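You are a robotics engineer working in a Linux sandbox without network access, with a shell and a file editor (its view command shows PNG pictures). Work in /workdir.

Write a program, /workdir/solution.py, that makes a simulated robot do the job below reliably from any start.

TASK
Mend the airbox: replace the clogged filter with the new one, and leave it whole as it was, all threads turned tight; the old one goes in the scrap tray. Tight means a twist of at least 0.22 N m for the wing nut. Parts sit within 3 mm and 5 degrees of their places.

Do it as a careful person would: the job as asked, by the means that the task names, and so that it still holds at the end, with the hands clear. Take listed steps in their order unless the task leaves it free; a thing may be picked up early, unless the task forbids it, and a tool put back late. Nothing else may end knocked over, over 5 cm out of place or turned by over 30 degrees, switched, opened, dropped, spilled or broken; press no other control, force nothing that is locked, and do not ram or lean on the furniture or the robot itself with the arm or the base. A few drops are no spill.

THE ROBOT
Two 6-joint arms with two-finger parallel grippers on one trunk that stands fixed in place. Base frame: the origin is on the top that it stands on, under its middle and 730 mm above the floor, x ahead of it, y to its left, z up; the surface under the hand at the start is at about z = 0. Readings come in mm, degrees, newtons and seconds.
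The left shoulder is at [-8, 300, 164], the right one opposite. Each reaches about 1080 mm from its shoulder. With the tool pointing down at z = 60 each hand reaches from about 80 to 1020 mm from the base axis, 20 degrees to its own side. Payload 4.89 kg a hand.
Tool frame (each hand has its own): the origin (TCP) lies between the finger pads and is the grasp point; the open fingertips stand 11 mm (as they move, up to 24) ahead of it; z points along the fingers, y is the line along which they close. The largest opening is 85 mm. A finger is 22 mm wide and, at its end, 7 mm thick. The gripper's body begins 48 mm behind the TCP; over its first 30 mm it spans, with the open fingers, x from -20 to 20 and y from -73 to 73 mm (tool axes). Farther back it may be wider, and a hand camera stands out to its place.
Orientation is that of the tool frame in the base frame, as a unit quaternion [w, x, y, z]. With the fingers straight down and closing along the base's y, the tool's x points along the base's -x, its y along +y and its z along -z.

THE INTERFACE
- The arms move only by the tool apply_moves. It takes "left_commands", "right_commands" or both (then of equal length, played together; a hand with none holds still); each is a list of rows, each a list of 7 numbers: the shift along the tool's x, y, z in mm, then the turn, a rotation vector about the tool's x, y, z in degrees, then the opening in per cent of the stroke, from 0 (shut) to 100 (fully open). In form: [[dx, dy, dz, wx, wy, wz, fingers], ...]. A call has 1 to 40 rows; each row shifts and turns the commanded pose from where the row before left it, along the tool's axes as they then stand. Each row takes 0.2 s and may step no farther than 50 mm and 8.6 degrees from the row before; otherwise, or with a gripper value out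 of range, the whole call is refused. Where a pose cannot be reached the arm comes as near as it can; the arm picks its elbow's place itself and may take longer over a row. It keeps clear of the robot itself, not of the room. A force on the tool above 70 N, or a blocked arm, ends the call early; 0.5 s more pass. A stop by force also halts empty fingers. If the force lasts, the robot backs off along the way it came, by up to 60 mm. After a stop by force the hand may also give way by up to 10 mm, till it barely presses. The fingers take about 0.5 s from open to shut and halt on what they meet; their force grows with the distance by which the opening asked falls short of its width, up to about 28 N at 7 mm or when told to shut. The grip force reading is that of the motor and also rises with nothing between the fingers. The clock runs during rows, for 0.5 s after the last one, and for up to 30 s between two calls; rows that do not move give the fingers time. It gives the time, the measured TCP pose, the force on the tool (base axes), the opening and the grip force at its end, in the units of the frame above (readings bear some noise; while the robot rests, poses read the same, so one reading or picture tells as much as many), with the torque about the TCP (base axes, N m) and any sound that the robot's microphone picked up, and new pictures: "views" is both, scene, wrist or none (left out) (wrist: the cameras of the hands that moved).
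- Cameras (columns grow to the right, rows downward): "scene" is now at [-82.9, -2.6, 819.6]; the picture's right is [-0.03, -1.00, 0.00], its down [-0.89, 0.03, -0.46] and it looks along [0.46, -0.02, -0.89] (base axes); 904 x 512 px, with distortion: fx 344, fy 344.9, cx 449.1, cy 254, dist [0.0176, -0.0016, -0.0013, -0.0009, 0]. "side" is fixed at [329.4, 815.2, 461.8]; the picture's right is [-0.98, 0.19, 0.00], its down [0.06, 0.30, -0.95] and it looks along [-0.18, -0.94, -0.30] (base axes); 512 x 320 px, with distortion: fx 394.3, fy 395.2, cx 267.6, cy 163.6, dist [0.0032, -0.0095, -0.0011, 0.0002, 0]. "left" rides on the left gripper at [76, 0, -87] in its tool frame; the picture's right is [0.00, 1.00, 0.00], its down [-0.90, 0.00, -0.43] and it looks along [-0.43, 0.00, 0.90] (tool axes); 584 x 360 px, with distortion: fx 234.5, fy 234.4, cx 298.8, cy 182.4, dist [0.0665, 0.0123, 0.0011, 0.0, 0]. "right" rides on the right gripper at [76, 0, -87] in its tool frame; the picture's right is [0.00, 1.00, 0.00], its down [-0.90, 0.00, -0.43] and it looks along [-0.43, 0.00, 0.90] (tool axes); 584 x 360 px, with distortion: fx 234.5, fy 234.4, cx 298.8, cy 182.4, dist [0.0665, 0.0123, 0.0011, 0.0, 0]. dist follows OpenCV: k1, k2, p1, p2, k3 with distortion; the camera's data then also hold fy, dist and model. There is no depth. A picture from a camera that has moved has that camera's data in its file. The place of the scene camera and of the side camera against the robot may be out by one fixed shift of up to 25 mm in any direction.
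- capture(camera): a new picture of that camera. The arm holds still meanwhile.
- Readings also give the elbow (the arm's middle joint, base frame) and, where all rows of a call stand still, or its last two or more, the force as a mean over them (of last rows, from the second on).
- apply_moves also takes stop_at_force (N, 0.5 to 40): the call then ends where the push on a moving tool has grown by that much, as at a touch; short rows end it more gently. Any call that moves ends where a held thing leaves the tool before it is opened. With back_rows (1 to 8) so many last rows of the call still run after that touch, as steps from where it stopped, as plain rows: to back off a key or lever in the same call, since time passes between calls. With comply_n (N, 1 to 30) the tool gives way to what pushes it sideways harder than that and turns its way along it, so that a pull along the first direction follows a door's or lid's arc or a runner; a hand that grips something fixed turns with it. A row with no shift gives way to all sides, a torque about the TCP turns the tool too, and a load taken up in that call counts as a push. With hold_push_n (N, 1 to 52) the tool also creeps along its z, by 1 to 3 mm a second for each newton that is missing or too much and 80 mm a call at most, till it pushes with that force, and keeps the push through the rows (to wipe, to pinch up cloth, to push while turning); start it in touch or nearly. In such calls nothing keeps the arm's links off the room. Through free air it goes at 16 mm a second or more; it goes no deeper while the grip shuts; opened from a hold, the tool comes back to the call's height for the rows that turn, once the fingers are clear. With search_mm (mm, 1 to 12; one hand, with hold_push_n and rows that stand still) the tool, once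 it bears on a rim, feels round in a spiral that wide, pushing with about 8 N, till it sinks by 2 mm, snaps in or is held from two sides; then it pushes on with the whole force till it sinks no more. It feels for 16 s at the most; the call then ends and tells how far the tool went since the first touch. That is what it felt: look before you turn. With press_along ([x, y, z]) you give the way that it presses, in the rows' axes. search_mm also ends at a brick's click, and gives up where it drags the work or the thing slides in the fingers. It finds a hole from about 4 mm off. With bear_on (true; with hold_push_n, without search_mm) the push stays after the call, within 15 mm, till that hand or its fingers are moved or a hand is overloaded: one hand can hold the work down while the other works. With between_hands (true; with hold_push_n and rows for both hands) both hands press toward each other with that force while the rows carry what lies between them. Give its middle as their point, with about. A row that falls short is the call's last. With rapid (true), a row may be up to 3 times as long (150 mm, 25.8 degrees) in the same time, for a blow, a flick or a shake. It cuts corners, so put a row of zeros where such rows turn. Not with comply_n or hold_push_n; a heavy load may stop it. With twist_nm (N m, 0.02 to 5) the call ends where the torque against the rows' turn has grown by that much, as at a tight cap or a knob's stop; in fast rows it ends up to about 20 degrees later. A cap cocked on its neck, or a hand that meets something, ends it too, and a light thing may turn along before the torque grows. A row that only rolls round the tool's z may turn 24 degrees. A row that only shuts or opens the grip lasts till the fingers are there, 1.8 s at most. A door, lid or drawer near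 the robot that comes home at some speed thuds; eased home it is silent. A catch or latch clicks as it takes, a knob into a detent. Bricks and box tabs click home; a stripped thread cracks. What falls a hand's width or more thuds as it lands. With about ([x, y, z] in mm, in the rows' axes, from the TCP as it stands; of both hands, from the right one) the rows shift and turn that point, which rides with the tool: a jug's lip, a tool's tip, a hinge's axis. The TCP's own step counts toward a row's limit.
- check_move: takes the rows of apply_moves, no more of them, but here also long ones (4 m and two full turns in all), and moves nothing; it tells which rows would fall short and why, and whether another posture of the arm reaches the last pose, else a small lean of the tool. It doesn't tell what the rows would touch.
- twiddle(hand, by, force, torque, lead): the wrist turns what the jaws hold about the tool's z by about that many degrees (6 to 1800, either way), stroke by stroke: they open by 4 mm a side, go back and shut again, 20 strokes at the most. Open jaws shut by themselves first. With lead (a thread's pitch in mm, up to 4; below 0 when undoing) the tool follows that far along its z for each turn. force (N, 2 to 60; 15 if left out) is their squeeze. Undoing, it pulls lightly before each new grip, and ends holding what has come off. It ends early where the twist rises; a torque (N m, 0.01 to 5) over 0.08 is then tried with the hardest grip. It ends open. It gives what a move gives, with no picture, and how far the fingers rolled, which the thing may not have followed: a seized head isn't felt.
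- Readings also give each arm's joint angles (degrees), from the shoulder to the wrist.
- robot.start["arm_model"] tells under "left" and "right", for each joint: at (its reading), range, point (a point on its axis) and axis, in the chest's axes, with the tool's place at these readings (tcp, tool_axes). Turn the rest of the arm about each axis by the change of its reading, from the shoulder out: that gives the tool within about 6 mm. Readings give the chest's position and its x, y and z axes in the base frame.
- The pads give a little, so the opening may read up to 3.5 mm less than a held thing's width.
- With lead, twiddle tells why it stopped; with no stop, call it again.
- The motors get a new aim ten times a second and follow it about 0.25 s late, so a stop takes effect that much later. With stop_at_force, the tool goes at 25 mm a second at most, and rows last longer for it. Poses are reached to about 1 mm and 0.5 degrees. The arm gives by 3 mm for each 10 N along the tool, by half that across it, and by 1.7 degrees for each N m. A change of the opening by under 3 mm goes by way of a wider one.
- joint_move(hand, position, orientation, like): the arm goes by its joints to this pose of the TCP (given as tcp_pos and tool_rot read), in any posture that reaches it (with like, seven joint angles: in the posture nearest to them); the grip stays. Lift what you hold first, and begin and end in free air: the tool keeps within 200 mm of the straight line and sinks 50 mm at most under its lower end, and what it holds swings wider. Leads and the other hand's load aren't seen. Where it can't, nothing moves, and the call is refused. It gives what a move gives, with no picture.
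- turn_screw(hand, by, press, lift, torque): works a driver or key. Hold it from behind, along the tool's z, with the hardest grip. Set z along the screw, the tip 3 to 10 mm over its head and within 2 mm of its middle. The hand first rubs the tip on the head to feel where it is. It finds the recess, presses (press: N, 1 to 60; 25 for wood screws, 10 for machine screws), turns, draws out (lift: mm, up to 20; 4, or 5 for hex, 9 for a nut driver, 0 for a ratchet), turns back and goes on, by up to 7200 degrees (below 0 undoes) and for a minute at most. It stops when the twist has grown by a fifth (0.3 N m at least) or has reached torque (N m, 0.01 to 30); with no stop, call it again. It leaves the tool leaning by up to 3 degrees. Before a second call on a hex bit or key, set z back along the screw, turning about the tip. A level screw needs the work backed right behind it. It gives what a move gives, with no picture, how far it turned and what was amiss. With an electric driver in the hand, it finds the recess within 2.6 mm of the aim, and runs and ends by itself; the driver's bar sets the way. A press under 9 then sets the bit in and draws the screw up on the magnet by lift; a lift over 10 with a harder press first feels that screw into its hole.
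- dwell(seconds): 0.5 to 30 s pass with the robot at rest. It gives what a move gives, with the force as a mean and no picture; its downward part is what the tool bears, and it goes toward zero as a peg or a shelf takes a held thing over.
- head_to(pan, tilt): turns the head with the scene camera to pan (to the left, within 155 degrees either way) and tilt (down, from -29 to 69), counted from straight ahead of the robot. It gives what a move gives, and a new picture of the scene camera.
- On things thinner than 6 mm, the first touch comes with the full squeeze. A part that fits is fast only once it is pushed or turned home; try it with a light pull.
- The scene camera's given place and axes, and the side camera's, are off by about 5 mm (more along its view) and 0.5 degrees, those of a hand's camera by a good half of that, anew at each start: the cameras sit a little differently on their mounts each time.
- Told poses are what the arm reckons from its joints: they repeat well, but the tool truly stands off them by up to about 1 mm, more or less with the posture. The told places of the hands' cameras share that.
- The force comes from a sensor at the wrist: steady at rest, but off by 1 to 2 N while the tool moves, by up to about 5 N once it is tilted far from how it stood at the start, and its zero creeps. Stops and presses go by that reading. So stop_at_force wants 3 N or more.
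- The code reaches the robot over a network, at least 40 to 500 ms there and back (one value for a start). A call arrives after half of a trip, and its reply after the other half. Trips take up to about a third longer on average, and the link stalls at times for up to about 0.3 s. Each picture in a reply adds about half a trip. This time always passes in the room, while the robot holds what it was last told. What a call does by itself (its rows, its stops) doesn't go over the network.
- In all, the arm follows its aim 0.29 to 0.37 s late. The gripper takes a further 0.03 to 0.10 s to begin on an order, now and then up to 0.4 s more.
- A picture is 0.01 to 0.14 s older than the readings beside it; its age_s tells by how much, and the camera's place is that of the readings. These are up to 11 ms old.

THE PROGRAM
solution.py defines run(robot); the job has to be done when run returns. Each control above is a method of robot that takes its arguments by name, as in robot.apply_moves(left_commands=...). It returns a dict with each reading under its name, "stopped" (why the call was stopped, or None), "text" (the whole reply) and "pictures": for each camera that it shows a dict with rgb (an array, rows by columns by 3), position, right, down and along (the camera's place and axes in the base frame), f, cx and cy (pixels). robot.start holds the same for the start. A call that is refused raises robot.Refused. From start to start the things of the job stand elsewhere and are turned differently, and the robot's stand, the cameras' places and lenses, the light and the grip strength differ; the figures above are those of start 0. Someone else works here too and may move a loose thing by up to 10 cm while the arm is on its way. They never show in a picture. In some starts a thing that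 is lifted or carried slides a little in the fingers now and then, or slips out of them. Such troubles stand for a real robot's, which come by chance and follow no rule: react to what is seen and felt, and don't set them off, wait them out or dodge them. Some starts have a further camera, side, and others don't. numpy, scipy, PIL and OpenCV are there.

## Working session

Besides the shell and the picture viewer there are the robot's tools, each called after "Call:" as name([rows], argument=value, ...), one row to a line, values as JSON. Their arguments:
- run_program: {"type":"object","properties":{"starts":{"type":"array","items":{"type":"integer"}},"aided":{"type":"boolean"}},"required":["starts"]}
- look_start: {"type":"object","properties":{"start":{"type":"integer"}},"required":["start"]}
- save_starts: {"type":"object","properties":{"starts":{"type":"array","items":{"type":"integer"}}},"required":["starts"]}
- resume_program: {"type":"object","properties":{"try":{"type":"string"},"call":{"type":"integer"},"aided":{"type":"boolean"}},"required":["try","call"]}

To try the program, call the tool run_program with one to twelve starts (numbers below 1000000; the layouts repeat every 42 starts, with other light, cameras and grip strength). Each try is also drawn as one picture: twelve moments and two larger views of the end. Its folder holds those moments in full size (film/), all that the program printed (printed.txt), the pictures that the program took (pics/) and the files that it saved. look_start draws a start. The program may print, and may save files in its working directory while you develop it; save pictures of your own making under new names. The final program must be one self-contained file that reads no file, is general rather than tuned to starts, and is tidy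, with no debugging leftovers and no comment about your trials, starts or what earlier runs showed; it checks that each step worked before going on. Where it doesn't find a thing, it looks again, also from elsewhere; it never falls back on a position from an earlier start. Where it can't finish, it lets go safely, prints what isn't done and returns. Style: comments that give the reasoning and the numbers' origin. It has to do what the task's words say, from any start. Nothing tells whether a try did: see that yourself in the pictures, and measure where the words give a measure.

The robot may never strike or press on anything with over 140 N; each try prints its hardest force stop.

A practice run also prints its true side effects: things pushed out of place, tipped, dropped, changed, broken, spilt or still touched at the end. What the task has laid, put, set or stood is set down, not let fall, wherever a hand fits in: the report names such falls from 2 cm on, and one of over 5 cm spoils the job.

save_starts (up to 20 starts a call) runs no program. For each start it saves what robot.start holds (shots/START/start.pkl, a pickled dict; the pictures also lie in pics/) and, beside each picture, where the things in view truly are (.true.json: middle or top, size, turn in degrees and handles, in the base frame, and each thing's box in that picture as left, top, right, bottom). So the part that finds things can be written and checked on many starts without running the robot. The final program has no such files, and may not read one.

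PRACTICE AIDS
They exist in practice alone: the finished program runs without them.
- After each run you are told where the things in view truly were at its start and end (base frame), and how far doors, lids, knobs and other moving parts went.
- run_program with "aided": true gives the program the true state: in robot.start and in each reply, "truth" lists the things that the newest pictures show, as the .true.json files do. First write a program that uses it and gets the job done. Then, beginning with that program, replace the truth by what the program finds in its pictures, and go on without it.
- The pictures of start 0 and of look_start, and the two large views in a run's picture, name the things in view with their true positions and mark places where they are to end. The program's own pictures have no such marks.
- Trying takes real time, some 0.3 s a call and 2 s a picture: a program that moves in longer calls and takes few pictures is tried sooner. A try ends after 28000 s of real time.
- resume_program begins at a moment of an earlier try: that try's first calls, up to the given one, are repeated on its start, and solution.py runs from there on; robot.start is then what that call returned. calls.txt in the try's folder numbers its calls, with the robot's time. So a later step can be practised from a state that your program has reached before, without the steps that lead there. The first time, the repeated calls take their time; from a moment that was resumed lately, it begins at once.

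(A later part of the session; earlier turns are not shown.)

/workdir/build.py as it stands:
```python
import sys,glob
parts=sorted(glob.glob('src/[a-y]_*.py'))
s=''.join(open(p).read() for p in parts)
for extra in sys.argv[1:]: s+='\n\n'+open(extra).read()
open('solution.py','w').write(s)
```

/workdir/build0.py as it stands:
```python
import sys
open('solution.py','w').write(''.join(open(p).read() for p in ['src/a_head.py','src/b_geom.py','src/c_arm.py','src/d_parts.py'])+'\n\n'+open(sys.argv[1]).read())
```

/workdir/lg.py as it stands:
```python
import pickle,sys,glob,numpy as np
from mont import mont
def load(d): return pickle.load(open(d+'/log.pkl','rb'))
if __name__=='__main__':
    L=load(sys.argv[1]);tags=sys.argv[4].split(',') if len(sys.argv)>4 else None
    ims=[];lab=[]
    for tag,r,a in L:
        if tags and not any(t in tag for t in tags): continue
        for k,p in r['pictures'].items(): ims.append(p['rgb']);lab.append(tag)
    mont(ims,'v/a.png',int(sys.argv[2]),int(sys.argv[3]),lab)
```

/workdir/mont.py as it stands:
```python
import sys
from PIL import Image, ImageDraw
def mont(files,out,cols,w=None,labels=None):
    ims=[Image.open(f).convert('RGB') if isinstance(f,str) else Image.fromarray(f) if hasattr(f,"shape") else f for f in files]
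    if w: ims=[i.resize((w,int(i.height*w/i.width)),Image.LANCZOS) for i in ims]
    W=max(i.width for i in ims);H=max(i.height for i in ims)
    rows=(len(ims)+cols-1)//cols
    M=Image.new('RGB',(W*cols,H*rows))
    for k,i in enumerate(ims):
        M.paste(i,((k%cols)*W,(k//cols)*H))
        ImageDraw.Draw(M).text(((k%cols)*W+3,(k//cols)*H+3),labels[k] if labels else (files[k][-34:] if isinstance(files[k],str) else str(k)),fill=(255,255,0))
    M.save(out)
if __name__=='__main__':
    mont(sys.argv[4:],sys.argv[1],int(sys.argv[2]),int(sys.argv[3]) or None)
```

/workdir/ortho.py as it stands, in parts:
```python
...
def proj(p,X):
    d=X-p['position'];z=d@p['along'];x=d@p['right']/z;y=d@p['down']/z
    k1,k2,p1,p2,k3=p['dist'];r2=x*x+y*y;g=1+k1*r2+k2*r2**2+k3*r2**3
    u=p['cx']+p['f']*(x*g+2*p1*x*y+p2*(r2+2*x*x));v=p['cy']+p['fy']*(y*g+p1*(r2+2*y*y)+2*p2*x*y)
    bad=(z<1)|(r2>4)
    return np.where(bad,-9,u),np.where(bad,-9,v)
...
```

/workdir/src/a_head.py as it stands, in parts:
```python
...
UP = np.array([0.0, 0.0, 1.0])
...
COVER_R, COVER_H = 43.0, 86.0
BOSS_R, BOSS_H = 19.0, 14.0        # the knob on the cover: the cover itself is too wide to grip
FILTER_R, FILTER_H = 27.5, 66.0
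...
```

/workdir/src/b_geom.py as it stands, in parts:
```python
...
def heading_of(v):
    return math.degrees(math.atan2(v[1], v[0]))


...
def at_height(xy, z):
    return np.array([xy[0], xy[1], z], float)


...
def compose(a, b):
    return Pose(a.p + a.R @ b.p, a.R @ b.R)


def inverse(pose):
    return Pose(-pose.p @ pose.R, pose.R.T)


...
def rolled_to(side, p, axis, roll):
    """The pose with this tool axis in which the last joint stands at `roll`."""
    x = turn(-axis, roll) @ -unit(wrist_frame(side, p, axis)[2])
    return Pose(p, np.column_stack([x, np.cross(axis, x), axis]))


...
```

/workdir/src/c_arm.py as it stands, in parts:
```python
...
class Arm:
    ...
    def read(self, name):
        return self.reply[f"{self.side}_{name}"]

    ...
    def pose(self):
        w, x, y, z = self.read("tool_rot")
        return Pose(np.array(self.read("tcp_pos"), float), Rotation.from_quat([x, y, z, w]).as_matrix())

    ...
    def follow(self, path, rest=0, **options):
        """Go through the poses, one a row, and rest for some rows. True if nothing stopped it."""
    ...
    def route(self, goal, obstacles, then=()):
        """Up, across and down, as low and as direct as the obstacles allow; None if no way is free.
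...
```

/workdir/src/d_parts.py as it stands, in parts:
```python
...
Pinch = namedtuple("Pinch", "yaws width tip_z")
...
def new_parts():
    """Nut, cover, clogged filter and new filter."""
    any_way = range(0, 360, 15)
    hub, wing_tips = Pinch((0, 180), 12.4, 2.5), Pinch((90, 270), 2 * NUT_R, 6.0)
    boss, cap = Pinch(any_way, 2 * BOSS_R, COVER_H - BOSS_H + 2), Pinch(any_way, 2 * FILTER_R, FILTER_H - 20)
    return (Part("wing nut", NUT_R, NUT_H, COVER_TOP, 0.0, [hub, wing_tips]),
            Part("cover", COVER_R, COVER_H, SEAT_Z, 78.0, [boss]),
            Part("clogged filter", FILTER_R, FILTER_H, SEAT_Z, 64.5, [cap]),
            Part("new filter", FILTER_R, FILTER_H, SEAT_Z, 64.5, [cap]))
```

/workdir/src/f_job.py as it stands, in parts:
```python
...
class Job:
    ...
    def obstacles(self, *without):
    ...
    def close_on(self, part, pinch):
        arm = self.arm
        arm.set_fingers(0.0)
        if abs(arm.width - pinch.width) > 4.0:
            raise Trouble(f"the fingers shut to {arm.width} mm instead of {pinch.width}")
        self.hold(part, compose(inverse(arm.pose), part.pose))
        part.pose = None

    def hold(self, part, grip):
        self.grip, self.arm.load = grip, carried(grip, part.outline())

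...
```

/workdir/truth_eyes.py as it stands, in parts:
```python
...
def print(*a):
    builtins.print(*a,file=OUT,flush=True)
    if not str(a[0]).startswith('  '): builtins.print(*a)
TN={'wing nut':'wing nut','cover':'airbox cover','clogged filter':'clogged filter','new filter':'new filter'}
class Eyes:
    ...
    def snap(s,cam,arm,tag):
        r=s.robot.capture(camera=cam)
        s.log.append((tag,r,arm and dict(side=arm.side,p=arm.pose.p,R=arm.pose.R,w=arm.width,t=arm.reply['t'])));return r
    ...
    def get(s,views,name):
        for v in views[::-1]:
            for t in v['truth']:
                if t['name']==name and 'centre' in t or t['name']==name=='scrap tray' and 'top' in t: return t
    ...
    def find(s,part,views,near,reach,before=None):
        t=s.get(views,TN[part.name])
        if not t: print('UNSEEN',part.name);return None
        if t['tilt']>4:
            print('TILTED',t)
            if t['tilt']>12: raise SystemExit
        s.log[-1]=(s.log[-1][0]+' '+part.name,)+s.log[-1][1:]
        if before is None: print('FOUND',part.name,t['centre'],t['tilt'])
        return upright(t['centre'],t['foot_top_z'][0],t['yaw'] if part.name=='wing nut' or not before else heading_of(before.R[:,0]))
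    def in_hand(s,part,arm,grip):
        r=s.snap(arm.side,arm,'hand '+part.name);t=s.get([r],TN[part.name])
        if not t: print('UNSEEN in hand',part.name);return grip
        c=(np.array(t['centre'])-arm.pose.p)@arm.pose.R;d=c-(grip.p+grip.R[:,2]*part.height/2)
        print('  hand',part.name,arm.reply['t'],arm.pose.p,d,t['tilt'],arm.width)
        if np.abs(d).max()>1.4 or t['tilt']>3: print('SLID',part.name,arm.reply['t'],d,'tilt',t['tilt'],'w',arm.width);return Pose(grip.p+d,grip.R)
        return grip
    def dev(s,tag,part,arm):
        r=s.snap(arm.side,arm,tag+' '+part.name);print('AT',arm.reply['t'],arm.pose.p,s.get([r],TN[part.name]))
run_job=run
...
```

Call:
run_program(starts=[1,23,38,3], aided=true)

```text
start 1: the program ran to its end; ended at 614 s after 385 calls; force stops 0; side effects: none; picture: runs/028_start1/film.png
truly, at the start (base frame, mm): new filter middle [152.0, -265.0, 33.0], turned -145.0 degrees; airbox cover middle [130.0, -100.0, 121.0], turned -90.0 degrees; wing nut middle [130.0, -100.0, 174.0], turned -90.0 degrees; scrap tray top [140.0, 230.0, 4.0], turned -90.0 degrees; leaflet middle [386.0, -161.0, 133.0], turned -83.0 degrees
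truly, at the end (base frame, mm): new filter middle [129.0, -100.0, 111.0], turned -150.0 degrees; airbox cover middle [130.0, -100.0, 121.0], turned -94.0 degrees; wing nut middle [130.0, -100.0, 173.0], turned -98.0 degrees; clogged filter middle [140.0, 207.0, 37.0], turned -1.0 degrees; scrap tray top [140.0, 230.0, 4.0], turned -90.0 degrees; leaflet middle [386.0, -161.0, 133.0], turned -83.0 degrees; scrap tray middle [140.0, 230.0, 15.0], turned -90.0 degrees
FOUND new filter [152.0, -265.0, 33.0] 0
new filter: it slipped out of the fingers
AT 291.6 [ 194.2 -222.2  179.8] {'name': 'new filter', 'centre': [186.0, -240.0, 33.0], 'size': [53.0, 56.0, 66.0], 'yaw': -164.0, 'tilt': 0, 'foot_top_z': [0.0, 66.0]}
FOUND new filter [186.0, -240.0, 33.0] 0
SLID cover 399.5 [-1.5 -1.1  0.7] tilt 0 w 37.6
SLID wing nut 440.9 [ 0.5 -0.9 -0.5] tilt 4 w 13.3
tight 8 0.51 -54.2
The airbox is mended.

start 23: the program ran to its end; ended at 754 s after 422 calls; force stops 0; side effects: none; picture: runs/028_start23/film.png
truly, at the start (base frame, mm): new filter middle [51.0, 213.0, 33.0], turned -18.0 degrees; airbox cover middle [170.0, 100.0, 121.0], turned 90.0 degrees; wing nut middle [170.0, 100.0, 174.0], turned 90.0 degrees; scrap tray top [160.0, -230.0, 4.0], turned 90.0 degrees
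truly, at the end (base frame, mm): new filter middle [170.0, 99.0, 111.0], turned -30.0 degrees; airbox cover middle [170.0, 101.0, 121.0], turned 89.0 degrees; wing nut middle [170.0, 100.0, 173.0], turned 30.0 degrees; clogged filter middle [160.0, -230.0, 37.0], turned -93.0 degrees; scrap tray top [160.0, -230.0, 4.0], turned 90.0 degrees; leaflet middle [-175.0, 80.0, 133.0], turned 90.0 degrees; scrap tray middle [160.0, -230.0, 15.0], turned 90.0 degrees
FOUND new filter [51.0, 213.0, 33.0] 0
SLID wing nut 238.9 [ 1.2 -0.3  2.1] tilt 1 w 11.5
cover: it slipped out of the fingers
AT 285.5 [169.  100.4 281.2] {'name': 'airbox cover', 'centre': [170.0, 101.0, 121.0], 'size': [86.0, 86.0, 86.0], 'yaw': 93.0, 'tilt': 0, 'foot_top_z': [78.0, 164.0]}
FOUND cover [170.0, 101.0, 121.0] 0
SEARCH cover [0.2 0.4 0.1]
MOVED wing nut [292. -46.   0.] [292. -46.   0.]
wing nut: it slipped out of the fingers
AT 520.5 [254.6  -1.2 223.6] {'name': 'wing nut', 'centre': [277.0, -28.0, 10.0], 'size': [38.0, 14.0, 19.0], 'yaw': -134.0, 'tilt': 0, 'foot_top_z': [0.0, 19.0]}
FOUND wing nut [277.0, -28.0, 10.0] 0
SLID wing nut 559.3 [ 0.1 -0.5 -0.7] tilt 5 w 12.8
SLID wing nut 567.1 [ 0.7 -0.3 -0.3] tilt 5 w 12.8
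tight 8 0.45999999999999996 -57.6
The airbox is mended.

start 38: the program ran to its end; ended at 469 s after 261 calls; force stops 0; side effects: none; picture: runs/028_start38/film.png
truly, at the start (base frame, mm): new filter middle [47.0, -278.0, 33.0], turned -138.0 degrees; airbox cover middle [130.0, -100.0, 121.0], turned -90.0 degrees; wing nut middle [130.0, -100.0, 174.0], turned -90.0 degrees; scrap tray top [140.0, 230.0, 4.0], turned -90.0 degrees; leaflet middle [391.0, -26.0, 133.0], turned -79.0 degrees
truly, at the end (base frame, mm): new filter middle [130.0, -101.0, 111.0], turned -119.0 degrees; airbox cover middle [130.0, -100.0, 121.0], turned -95.0 degrees; wing nut middle [262.0, 111.0, 10.0], turned -59.0 degrees; clogged filter middle [142.0, 206.0, 37.0], turned -1.0 degrees; scrap tray top [140.0, 230.0, 4.0], turned -90.0 degrees; leaflet middle [391.0, -26.0, 133.0], turned -79.0 degrees; scrap tray middle [140.0, 230.0, 15.0], turned -90.0 degrees
FOUND new filter [47.0, -278.0, 33.0] 0
SEARCH new filter [-0.4  0.6 -0.2]
SLID new filter 367.1 [-1.6 -0.   0.1] tilt 0 w 54.5
SLID cover 413.9 [-0.8 -1.8 -0.4] tilt 0 w 37.6
wing nut: it slipped out of the fingers
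AT 451.4 [192.7  68.9 222.6] {'name': 'wing nut', 'centre': [262.0, 111.0, 10.0], 'size': [38.0, 14.0, 19.0], 'yaw': -59.0, 'tilt': 69, 'foot_top_z': [-8.0, 29.0]}
TILTED {'name': 'wing nut', 'centre': [262.0, 111.0, 10.0], 'size': [38.0, 14.0, 19.0], 'yaw': -59.0, 'tilt': 69, 'foot_top_z': [-8.0, 29.0]}

start 3: the program ran to its end; ended at 629 s after 375 calls; force stops 0; side effects: none; picture: runs/028_start3/film.png
truly, at the start (base frame, mm): new filter middle [275.0, 251.0, 33.0], turned 131.0 degrees; airbox cover middle [170.0, 100.0, 121.0], turned 90.0 degrees; wing nut middle [170.0, 100.0, 174.0], turned 90.0 degrees; scrap tray top [160.0, -230.0, 4.0], turned 90.0 degrees
truly, at the end (base frame, mm): new filter middle [171.0, 100.0, 111.0], turned 120.0 degrees; airbox cover middle [170.0, 100.0, 121.0], turned 90.0 degrees; wing nut middle [170.0, 100.0, 173.0], turned -145.0 degrees; clogged filter middle [161.0, -231.0, 37.0], turned -180.0 degrees; scrap tray top [160.0, -230.0, 4.0], turned 90.0 degrees; leaflet middle [-180.0, 146.0, 133.0], turned 93.0 degrees; scrap tray middle [160.0, -230.0, 15.0], turned 90.0 degrees
FOUND new filter [275.0, 251.0, 33.0] 0
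SLID new filter 327.5 [ 0.1  1.6 -0. ] tilt 0 w 55.7
SLID cover 391.9 [-0.3 -1.6  0.1] tilt 0 w 38.1
MOVED wing nut [106. -79.   0.] [106. -78.   0.]
SLID wing nut 447.8 [-0.5 -0.9 -0.9] tilt 4 w 12.9
SLID wing nut 452.6 [-0.  -0.2  0.3] tilt 4 w 12.9
tight 8 0.42 -52.3
The airbox is mended.
```

```bash
cd /workdir
python3 - <<'E'
from lg import *
from ortho import proj
import cv2
L=load('runs/028_start38');ims=[]
for tag,r,a in L[-3:]:
    p=r['pictures']['left'];ims.append(p['rgb']);u,v=proj(p,np.array([262,111,10.]));u=int(u);v=int(v)
    ims.append(cv2.resize(np.pad(p['rgb'],((60,60),(60,60),(0,0)))[v+30:v+90,u+12:u+108],(584,360),interpolation=cv2.INTER_CUBIC))
L=load('runs/028_start3')
for tag,r,a in L:
    if tag in('has_moved wing nut','hand wing nut') and len(ims)<12:
        p=r['pictures']['right'];c=[t for t in r['truth'] if t['name']=='wing nut'][0]['centre'];u,v=proj(p,np.array(c));u=int(u);v=int(v)
        ims.append(cv2.resize(np.pad(p['rgb'],((80,80),(80,80),(0,0)))[v+35:v+125,u+8:u+152],(584,360),interpolation=cv2.INTER_CUBIC))
mont(ims,'v/a.png',4,460,['']*20)
E
```

```text
(no output)
```

View /workdir/v/a.png

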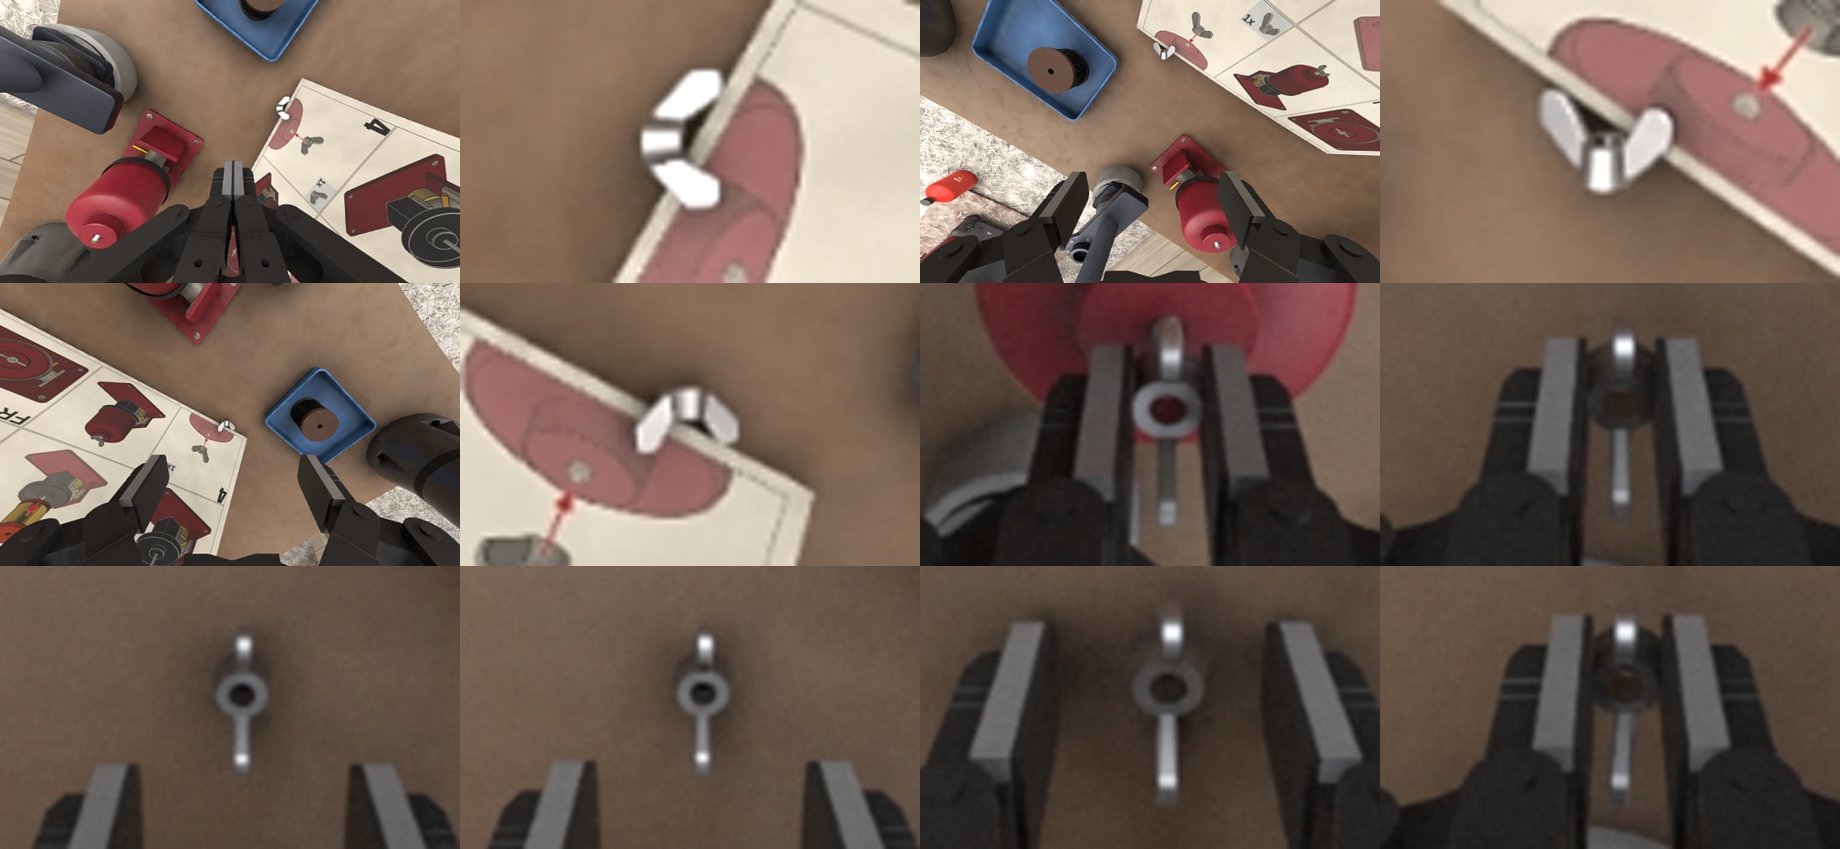

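```bash
cd /workdir && python3 - <<'E'
s=open('src/d_parts.py').read()
s=s.replace("boss, cap = Pinch(any_way, 2 * BOSS_R, COVER_H - BOSS_H + 2), Pinch(any_way, 2 * FILTER_R, FILTER_H - 20)","boss = Pinch(range(0, 360, 45), 2 * BOSS_R, COVER_H - BOSS_H + 2)     # square to its facets\n    cap = Pinch(range(0, 360, 15), 2 * FILTER_R, FILTER_H - 20)").replace("    any_way = range(0, 360, 15)\n","")
open('src/d_parts.py','w').write(s)
s=open('src/f_job.py').read()
s=s.replace("self.hold(part, compose(inverse(arm.pose), part.pose))","self.hold(part, compose(inverse(arm.aim), part.pose))")
open('src/f_job.py','w').write(s)
s=open('truth_eyes.py').read()
s=s.replace("            if t['tilt']>12: raise SystemExit\n","""            if t['tilt']>12:
                import sys
                j=sys._getframe(1).f_locals['self'];a=j.arm;a.opening=85
                for z in (110,):
                    for roll in (-135,-45,45,135):
                        path=a.route(rolled_to(a.side,at_height(t['centre'],t['centre'][2]+z),-UP,roll),j.obstacles())
                        if path: a.follow(path);s.snap(a.side,a,'tilted '+part.name)
                raise SystemExit
""")
s=s.replace("np.abs(d).max()>1.4 or t['tilt']>3","np.abs(d).max()>1.9 or t['tilt']>5")
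s=s.replace("print('AT',arm.reply['t'],arm.pose.p,s.get([r],TN[part.name]))","print('AT',arm.pose.p,round(heading_of(arm.pose.R[:,0])))")
open('truth_eyes.py','w').write(s)
E
python3 build.py truth_eyes.py
```

```text
(no output)
```

Call:
run_program(starts=[6,8,16,9,10,11,13,14,15,18,19,20], aided=true)

```text
start 6: the program ran to its end; ended at 716 s after 366 calls; force stops 0; side effects: none; picture: runs/029_start6/film.png
truly, at the start (base frame, mm): new filter middle [194.0, -319.0, 33.0], turned 104.0 degrees; airbox cover middle [130.0, -100.0, 121.0], turned -90.0 degrees; wing nut middle [130.0, -100.0, 174.0], turned -90.0 degrees; scrap tray top [140.0, 230.0, 4.0], turned -90.0 degrees; leaflet middle [399.0, 25.0, 133.0], turned -92.0 degrees
truly, at the end (base frame, mm): new filter middle [130.0, -101.0, 111.0], turned 122.0 degrees; airbox cover middle [130.0, -101.0, 121.0], turned -90.0 degrees; wing nut middle [130.0, -100.0, 173.0], turned 77.0 degrees; clogged filter middle [139.0, 205.0, 37.0], turned -1.0 degrees; scrap tray top [140.0, 230.0, 4.0], turned -90.0 degrees; leaflet middle [399.0, 25.0, 133.0], turned -92.0 degrees; scrap tray middle [140.0, 230.0, 15.0], turned -90.0 degrees
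FOUND new filter [194.0, -319.0, 33.0] 0
SLID cover 298.7 [-0.3  0.6  3.8] tilt 0 w 37.2
SLID cover 458.9 [ 0.6 -0.3  6. ] tilt 0 w 37.2
tight 8 0.53 -59.4
The airbox is mended.

start 8: the program ran to its end; ended at 556 s after 345 calls; force stops 0; side effects: cleaner cover on the floor; picture: runs/029_start8/film.png
truly, at the start (base frame, mm): new filter middle [138.0, -238.0, 33.0], turned 28.0 degrees; airbox cover middle [130.0, -100.0, 121.0], turned -90.0 degrees; wing nut middle [130.0, -100.0, 174.0], turned -90.0 degrees; scrap tray top [140.0, 230.0, 4.0], turned -90.0 degrees; leaflet middle [404.0, -230.0, 133.0], turned -93.0 degrees
truly, at the end (base frame, mm): new filter middle [130.0, -101.0, 111.0], turned 30.0 degrees; airbox cover middle [-1602.0, 717.0, -687.0], turned -5.0 degrees; wing nut middle [441.0, 50.0, 5.0], turned -157.0 degrees; clogged filter middle [139.0, 205.0, 37.0], turned -2.0 degrees; scrap tray top [140.0, 230.0, 4.0], turned -90.0 degrees; leaflet middle [404.0, -230.0, 133.0], turned -93.0 degrees; scrap tray middle [140.0, 230.0, 15.0], turned -90.0 degrees
FOUND new filter [138.0, -238.0, 33.0] 0
wing nut: it slipped out of the fingers
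AT [350.1  66.   73. ] 148
FOUND wing nut [306.0, 64.0, 10.0] 0
SLID clogged filter 320.8 [ 2.  -0.2  1.2] tilt 0 w 53.6
SLID clogged filter 328.6 [ 0.5 -0.1  2.8] tilt 1 w 53.2
new filter: it cannot be brought over the stud as it is held
MOVED cover [278.  76.   0.] [313. 163.   0.]
cover: it slipped out of the fingers
AT [209.3  15.5 148.8] 165
FOUND cover [245.0, 56.0, 43.0] 0
cover: it slipped out of the fingers
AT [244.6  56.3 132.1] 119
FOUND cover [238.0, 53.0, 43.0] 0
cover: it slipped out of the fingers
AT [132.  -95.9 287.1] 90
TILTED {'name': 'airbox cover', 'centre': [-1602.0, 717.0, -687.0], 'size': [86.0, 86.0, 86.0], 'yaw': -5.0, 'tilt': 180, 'foot_top_z': [-730.0, -644.0]}

start 16: the program ran to its end; ended at 715 s after 393 calls; force stops 0; side effects: none; picture: runs/029_start16/film.png
truly, at the start (base frame, mm): new filter middle [80.0, -276.0, 33.0], turned 92.0 degrees; airbox cover middle [130.0, -100.0, 121.0], turned -90.0 degrees; wing nut middle [130.0, -100.0, 174.0], turned -90.0 degrees; scrap tray top [140.0, 230.0, 4.0], turned -90.0 degrees; leaflet middle [475.0, -191.0, 133.0], turned -98.0 degrees
truly, at the end (base frame, mm): airbox cover middle [129.0, -100.0, 121.0], turned -90.0 degrees; wing nut middle [130.0, -100.0, 173.0], turned -91.0 degrees; clogged filter middle [141.0, 230.0, 37.0], turned 177.0 degrees; scrap tray top [140.0, 230.0, 4.0], turned -90.0 degrees; leaflet middle [475.0, -191.0, 133.0], turned -98.0 degrees; scrap tray middle [140.0, 230.0, 15.0], turned -90.0 degrees
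FOUND new filter [80.0, -276.0, 33.0] 0
SLID cover 322.2 [-0.8  0.1  7.1] tilt 0 w 37.1
SLID clogged filter 349.4 [ 0.  -0.5 12. ] tilt 0 w 53.2
SLID clogged filter 359.3 [0.1 0.9 5.6] tilt 0 w 53.2
SLID new filter 416.6 [-0.7 -1.   6.5] tilt 0 w 53.2
MOVED cover [278.  76.   0.] [289.  26.   0.]
MOVED cover [289.  26.   0.] [291.  15.   0.]
cover: it slipped out of the fingers
AT [290.7  14.8 125.6] 120
FOUND cover [291.0, 14.0, 43.0] 0
tight 8 0.47 -46.7
The airbox is mended.

start 9: the program ran to its end; ended at 411 s after 215 calls; force stops 0; side effects: filter old was dropped, not set down; picture: runs/029_start9/film.png
truly, at the start (base frame, mm): new filter middle [8.0, -152.0, 33.0], turned -5.0 degrees; airbox cover middle [130.0, -100.0, 121.0], turned -90.0 degrees; wing nut middle [130.0, -100.0, 174.0], turned -90.0 degrees; scrap tray top [140.0, 230.0, 4.0], turned -90.0 degrees; leaflet middle [424.0, -100.0, 133.0], turned -91.0 degrees
truly, at the end (base frame, mm): new filter middle [8.0, -152.0, 33.0], turned -5.0 degrees; airbox cover middle [226.0, 64.0, 43.0], turned -60.0 degrees; wing nut middle [262.0, -209.0, 10.0], turned 90.0 degrees; clogged filter middle [70.0, 115.0, 27.0], turned 96.0 degrees; scrap tray top [140.0, 230.0, 4.0], turned -90.0 degrees; scrap tray middle [140.0, 230.0, 15.0], turned -90.0 degrees; leaflet middle [424.0, -100.0, 133.0], turned -91.0 degrees
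FOUND new filter [8.0, -152.0, 33.0] 0
wing nut: it slipped out of the fingers
AT [ 265.8 -165.3  224.4] 170
FOUND wing nut [247.0, -147.0, 10.0] 0
SLID cover 319.5 [0.9 0.  3.5] tilt 1 w 37.4
clogged filter: it slipped out of the fingers
AT [143.7  38.3 155.4] 120
TILTED {'name': 'clogged filter', 'centre': [70.0, 115.0, 27.0], 'size': [53.0, 56.0, 66.0], 'yaw': 96.0, 'tilt': 90, 'foot_top_z': [-8.0, 62.0]}

start 10: the program ran to its end; ended at 614 s after 384 calls; force stops 0; side effects: none; picture: runs/029_start10/film.png
truly, at the start (base frame, mm): new filter middle [159.0, -280.0, 33.0], turned 37.0 degrees; airbox cover middle [130.0, -100.0, 121.0], turned -90.0 degrees; wing nut middle [130.0, -100.0, 174.0], turned -90.0 degrees; scrap tray top [140.0, 230.0, 4.0], turned -90.0 degrees; leaflet middle [388.0, 7.0, 133.0], turned -87.0 degrees
truly, at the end (base frame, mm): new filter middle [130.0, -100.0, 111.0], turned 30.0 degrees; airbox cover middle [130.0, -100.0, 121.0], turned -90.0 degrees; wing nut middle [130.0, -100.0, 173.0], turned 52.0 degrees; clogged filter middle [156.0, 212.0, 37.0], turned 0.0 degrees; scrap tray top [140.0, 230.0, 4.0], turned -90.0 degrees; leaflet middle [425.0, 9.0, 133.0], turned -78.0 degrees; scrap tray middle [140.0, 230.0, 15.0], turned -90.0 degrees
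FOUND new filter [159.0, -280.0, 33.0] 0
tight 8 0.45 -84.2
The airbox is mended.

start 11: the program ran to its end; ended at 649 s after 416 calls; force stops 0; side effects: none; picture: runs/029_start11/film.png
truly, at the start (base frame, mm): new filter middle [91.0, -274.0, 33.0], turned -72.0 degrees; airbox cover middle [130.0, -100.0, 121.0], turned -90.0 degrees; wing nut middle [130.0, -100.0, 174.0], turned -90.0 degrees; scrap tray top [140.0, 230.0, 4.0], turned -90.0 degrees; leaflet middle [408.0, -91.0, 133.0], turned -73.0 degrees
truly, at the end (base frame, mm): new filter middle [130.0, -99.0, 111.0], turned -60.0 degrees; airbox cover middle [130.0, -99.0, 121.0], turned -90.0 degrees; wing nut middle [130.0, -100.0, 173.0], turned -95.0 degrees; clogged filter middle [140.0, 206.0, 37.0], turned -3.0 degrees; scrap tray top [140.0, 230.0, 4.0], turned -90.0 degrees; leaflet middle [408.0, -91.0, 133.0], turned -73.0 degrees; scrap tray middle [140.0, 230.0, 15.0], turned -90.0 degrees
FOUND new filter [91.0, -274.0, 33.0] 0
SLID cover 278.4 [0.9 0.4 4.7] tilt 0 w 37.2
tight 8 0.43 -50.6
The airbox is mended.

start 13: the program ran to its end; ended at 482 s after 305 calls; force stops 0; side effects: none; picture: runs/029_start13/film.png
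truly, at the start (base frame, mm): new filter middle [230.0, -207.0, 33.0], turned -46.0 degrees; airbox cover middle [130.0, -100.0, 121.0], turned -90.0 degrees; wing nut middle [130.0, -100.0, 174.0], turned -90.0 degrees; scrap tray top [140.0, 230.0, 4.0], turned -90.0 degrees; leaflet middle [429.0, -100.0, 133.0], turned -89.0 degrees
truly, at the end (base frame, mm): new filter middle [130.0, -101.0, 111.0], turned -60.0 degrees; airbox cover middle [131.0, -100.0, 121.0], turned -90.0 degrees; wing nut middle [329.0, -235.0, 10.0], turned -140.0 degrees; clogged filter middle [140.0, 206.0, 37.0], turned -3.0 degrees; scrap tray top [140.0, 230.0, 4.0], turned -90.0 degrees; leaflet middle [429.0, -100.0, 133.0], turned -89.0 degrees
FOUND new filter [230.0, -207.0, 33.0] 0
SLID cover 242.7 [1.3 0.7 6.9] tilt 1 w 37.2
SLID clogged filter 283.5 [ 1.1 -0.4  5. ] tilt 0 w 53.2
wing nut: it slipped out of the fingers
AT [ 290.1 -159.1   62.7] -150
FOUND wing nut [289.0, -159.0, 10.0] 0
wing nut: it slipped out of the fingers
AT [ 286.4 -158.   221.9] -147
TILTED {'name': 'wing nut', 'centre': [329.0, -235.0, 10.0], 'size': [38.0, 14.0, 19.0], 'yaw': -140.0, 'tilt': 68, 'foot_top_z': [-8.0, 29.0]}

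start 14: the program ran to its end; ended at 594 s after 336 calls; force stops 0; side effects: none; picture: runs/029_start14/film.png
truly, at the start (base frame, mm): new filter middle [231.0, -196.0, 33.0], turned -176.0 degrees; airbox cover middle [130.0, -100.0, 121.0], turned -90.0 degrees; wing nut middle [130.0, -100.0, 174.0], turned -90.0 degrees; scrap tray top [140.0, 230.0, 4.0], turned -90.0 degrees; leaflet middle [441.0, -49.0, 133.0], turned -99.0 degrees
truly, at the end (base frame, mm): new filter middle [130.0, -100.0, 111.0], turned 180.0 degrees; airbox cover middle [130.0, -101.0, 121.0], turned -90.0 degrees; wing nut middle [130.0, -100.0, 173.0], turned -88.0 degrees; clogged filter middle [140.0, 207.0, 37.0], turned -4.0 degrees; scrap tray top [140.0, 230.0, 4.0], turned -90.0 degrees; leaflet middle [441.0, -49.0, 133.0], turned -99.0 degrees; scrap tray middle [140.0, 230.0, 15.0], turned -90.0 degrees
FOUND new filter [231.0, -196.0, 33.0] 0
SLID wing nut 450.0 [-2.4 -0.7  0.2] tilt 3 w 12.5
tight 8 0.42000000000000004 -43.4
The airbox is mended.

start 15: the program ran to its end; ended at 613 s after 379 calls; force stops 0; side effects: none; picture: runs/029_start15/film.png
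truly, at the start (base frame, mm): new filter middle [246.0, -157.0, 33.0], turned 42.0 degrees; airbox cover middle [130.0, -100.0, 121.0], turned -90.0 degrees; wing nut middle [130.0, -100.0, 174.0], turned -90.0 degrees; scrap tray top [140.0, 230.0, 4.0], turned -90.0 degrees; leaflet middle [434.0, -105.0, 133.0], turned -93.0 degrees
truly, at the end (base frame, mm): new filter middle [130.0, -101.0, 111.0], turned 30.0 degrees; airbox cover middle [130.0, -101.0, 121.0], turned -91.0 degrees; wing nut middle [130.0, -100.0, 173.0], turned 63.0 degrees; clogged filter middle [138.0, 206.0, 37.0], turned -1.0 degrees; scrap tray top [140.0, 230.0, 4.0], turned -90.0 degrees; leaflet middle [434.0, -105.0, 133.0], turned -93.0 degrees; scrap tray middle [140.0, 230.0, 15.0], turned -90.0 degrees
FOUND new filter [246.0, -157.0, 33.0] 0
SEARCH cover [ 0.8 -0.4  0.3]
MOVED wing nut [96. 87.  0.] [96. 87.  0.]
SLID wing nut 433.6 [ 3.4  0.8 -3.3] tilt 5 w 13.5
SLID wing nut 440.8 [ 0.1  0.4 -0.2] tilt 6 w 13.5
tight 8 0.48 -73.8
The airbox is mended.

start 18: the program ran to its end; ended at 599 s after 370 calls; force stops 0; side effects: none; picture: runs/029_start18/film.png
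truly, at the start (base frame, mm): new filter middle [237.0, -342.0, 33.0], turned 132.0 degrees; airbox cover middle [130.0, -100.0, 121.0], turned -90.0 degrees; wing nut middle [130.0, -100.0, 174.0], turned -90.0 degrees; scrap tray top [140.0, 230.0, 4.0], turned -90.0 degrees; leaflet middle [340.0, 12.0, 133.0], turned -92.0 degrees
truly, at the end (base frame, mm): new filter middle [130.0, -100.0, 111.0], turned 120.0 degrees; airbox cover middle [131.0, -100.0, 121.0], turned -90.0 degrees; wing nut middle [130.0, -100.0, 173.0], turned 81.0 degrees; clogged filter middle [139.0, 207.0, 37.0], turned -1.0 degrees; scrap tray top [140.0, 230.0, 4.0], turned -90.0 degrees; leaflet middle [418.0, 9.0, 133.0], turned -75.0 degrees; scrap tray middle [140.0, 230.0, 15.0], turned -90.0 degrees
FOUND new filter [237.0, -342.0, 33.0] 0
tight 8 0.43 -55.2
The airbox is mended.

start 19: the program ran to its end; ended at 563 s after 335 calls; force stops 0; side effects: none; picture: runs/029_start19/film.png
truly, at the start (base frame, mm): new filter middle [119.0, -226.0, 33.0], turned -48.0 degrees; airbox cover middle [130.0, -100.0, 121.0], turned -90.0 degrees; wing nut middle [130.0, -100.0, 174.0], turned -90.0 degrees; scrap tray top [140.0, 230.0, 4.0], turned -90.0 degrees; leaflet middle [389.0, -131.0, 133.0], turned -73.0 degrees
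truly, at the end (base frame, mm): new filter middle [131.0, -101.0, 111.0], turned -29.0 degrees; airbox cover middle [129.0, -100.0, 121.0], turned -90.0 degrees; wing nut middle [130.0, -100.0, 173.0], turned -93.0 degrees; clogged filter middle [139.0, 206.0, 37.0], turned -123.0 degrees; scrap tray top [140.0, 230.0, 4.0], turned -90.0 degrees; leaflet middle [389.0, -131.0, 133.0], turned -73.0 degrees; scrap tray middle [140.0, 230.0, 15.0], turned -90.0 degrees
FOUND new filter [119.0, -226.0, 33.0] 0
SLID clogged filter 269.6 [ 2.1  0.9 -0.9] tilt 4 w 53.2
tight 8 0.43000000000000005 -48.8
The airbox is mended.

start 20: the program ran to its end; ended at 745 s after 359 calls; force stops 0; side effects: none; picture: runs/029_start20/film.png
truly, at the start (base frame, mm): new filter middle [93.0, -224.0, 33.0], turned 173.0 degrees; airbox cover middle [130.0, -100.0, 121.0], turned -90.0 degrees; wing nut middle [130.0, -100.0, 174.0], turned -90.0 degrees; scrap tray top [140.0, 230.0, 4.0], turned -90.0 degrees; leaflet middle [414.0, -146.0, 133.0], turned -92.0 degrees
truly, at the end (base frame, mm): new filter middle [130.0, -100.0, 111.0], turned 179.0 degrees; airbox cover middle [130.0, -99.0, 121.0], turned -88.0 degrees; wing nut middle [130.0, -100.0, 173.0], turned -97.0 degrees; clogged filter middle [141.0, 206.0, 37.0], turned 12.0 degrees; scrap tray top [140.0, 230.0, 4.0], turned -90.0 degrees; leaflet middle [414.0, -146.0, 133.0], turned -92.0 degrees; scrap tray middle [140.0, 230.0, 15.0], turned -90.0 degrees
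FOUND new filter [93.0, -224.0, 33.0] 0
clogged filter: it is caught
AT [129.6 -99.4 187.7] 105
FOUND clogged filter [131.0, -98.0, 120.0] 2
clogged filter: it is caught
SLID clogged filter 368.9 [ -1.8   0.9 -13.1] tilt 4 w 53.2
MOVED cover [226.  64.   0.] [231.  70.   0.]
tight 8 0.46 -53.7
The airbox is mended.
```

```bash
cd /workdir
python3 - <<'E'
from lg import *
for s in (10,18):
    last=None
    for tag,r,a in load(f'runs/029_start{s}'):
        for t in r.get('truth') or []:
            if t['name']=='leaflet' and (t['centre'],t['yaw'])!=last: last=(t['centre'],t['yaw']);print(s,tag,a and (a['t'],a['p']),last)
        if a and 'hand' in tag: print('   ',tag,a['t'],a['p'])
L=load('runs/029_start20')
ims=[];lab=[]
for tag,r,a in L:
    if 'clogged' in tag: ims.append(list(r['pictures'].values())[0]['rgb']);lab.append(f"{tag} {a['t']} {a['p']}")
mont(ims,'v/a.png',4,460,lab)
E
grep -n "clogged" runs/029_start20/out.txt
```

```text
10 start None ([388.0, 7.0, 133.0], -87.0)
    hand wing nut 196.7 [130.7 -99.7 209.1]
    hand wing nut 201.6 [225.8  64.4  62. ]
    hand cover 240.2 [ 130.4 -100.1  287.4]
10 hand cover (245.5, array([ 330.2, -215.9,  131.8])) ([416.0, 6.0, 133.0], -80.0)
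    hand cover 245.5 [ 330.2 -215.9  131.8]
10 has_moved clogged filter (258.0, array([ 130.6, -100.8,  198.8])) ([425.0, 9.0, 133.0], -78.0)
    hand clogged filter 279.2 [ 130.7 -100.   257. ]
    hand clogged filter 286.8 [156.7 213.2 115.2]
    hand new filter 322.9 [ 158.9 -280.4  105.5]
    hand new filter 327.1 [ 131.3 -100.3  257.5]
    hand new filter 337.0 [ 131.3 -100.8  182.1]
    hand new filter 353.2 [ 131.  -101.   144.2]
    hand cover 378.0 [ 330.2 -216.7  136.7]
    hand cover 383.0 [ 132.6 -100.3  288.5]
    hand cover 393.6 [ 132.  -100.3  199.2]
    hand cover 407.7 [ 131.7 -100.4  174.7]
    hand wing nut 432.8 [226.6  63.2  66.8]
    hand wing nut 439.1 [ 131.3 -100.8  223.8]
18 start None ([340.0, 12.0, 133.0], -92.0)
    hand wing nut 186.9 [ 130.  -100.2  208.6]
    hand wing nut 191.8 [224.8  64.8  61.3]
18 has_moved cover (211.8, array([ 130.7, -100.1,  229.5])) ([346.0, 13.0, 133.0], -94.0)
    hand cover 232.9 [130.1 -99.5 287.2]
18 hand cover (238.1, array([ 330. , -214. ,  130.8])) ([409.0, 4.0, 133.0], -78.0)
    hand cover 238.1 [ 330.  -214.   130.8]
18 has_moved clogged filter (250.8, array([130.4, -99.5, 198.2])) ([418.0, 8.0, 133.0], -76.0)
    hand clogged filter 271.7 [130.4 -99.4 256.4]
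    hand clogged filter 279.5 [139.4 206.6 114.5]
    hand new filter 317.0 [ 237.9 -341.4  105.9]
    hand new filter 322.6 [130.4 -99.1 257.2]
    hand new filter 332.4 [130.4 -99.8 182.2]
    hand new filter 348.6 [130.5 -99.9 144.9]
18 hand cover (373.4, array([ 331.2, -213.2,  136.2])) ([418.0, 9.0, 133.0], -75.0)
    hand cover 373.4 [ 331.2 -213.2  136.2]
    hand cover 378.4 [ 131.1 -100.3  288.4]
    hand cover 385.6 [ 130.9 -100.5  198.7]
    hand cover 399.6 [ 130.9 -100.4  174.9]
    hand wing nut 420.2 [225.   65.1  66.3]
    hand wing nut 426.4 [130.2 -99.8 223.2]
6:clogged filter: it is caught
8:FOUND clogged filter [131.0, -98.0, 120.0] 2
9:clogged filter: it is caught
10:  hand clogged filter 368.9 [285.9 168.3 100.7] [ -1.8   0.9 -13.1] 4 53.2
11:SLID clogged filter 368.9 [ -1.8   0.9 -13.1] tilt 4 w 53.2
12:  hand clogged filter 407.2 [286.8 167.1 105.6] [ 1.1 -0.3 -0.2] 0 55.5
13:  hand clogged filter 411.7 [142.5 206.7 114.4] [ 0.7 -0.  -0.4] 0 55.5
```

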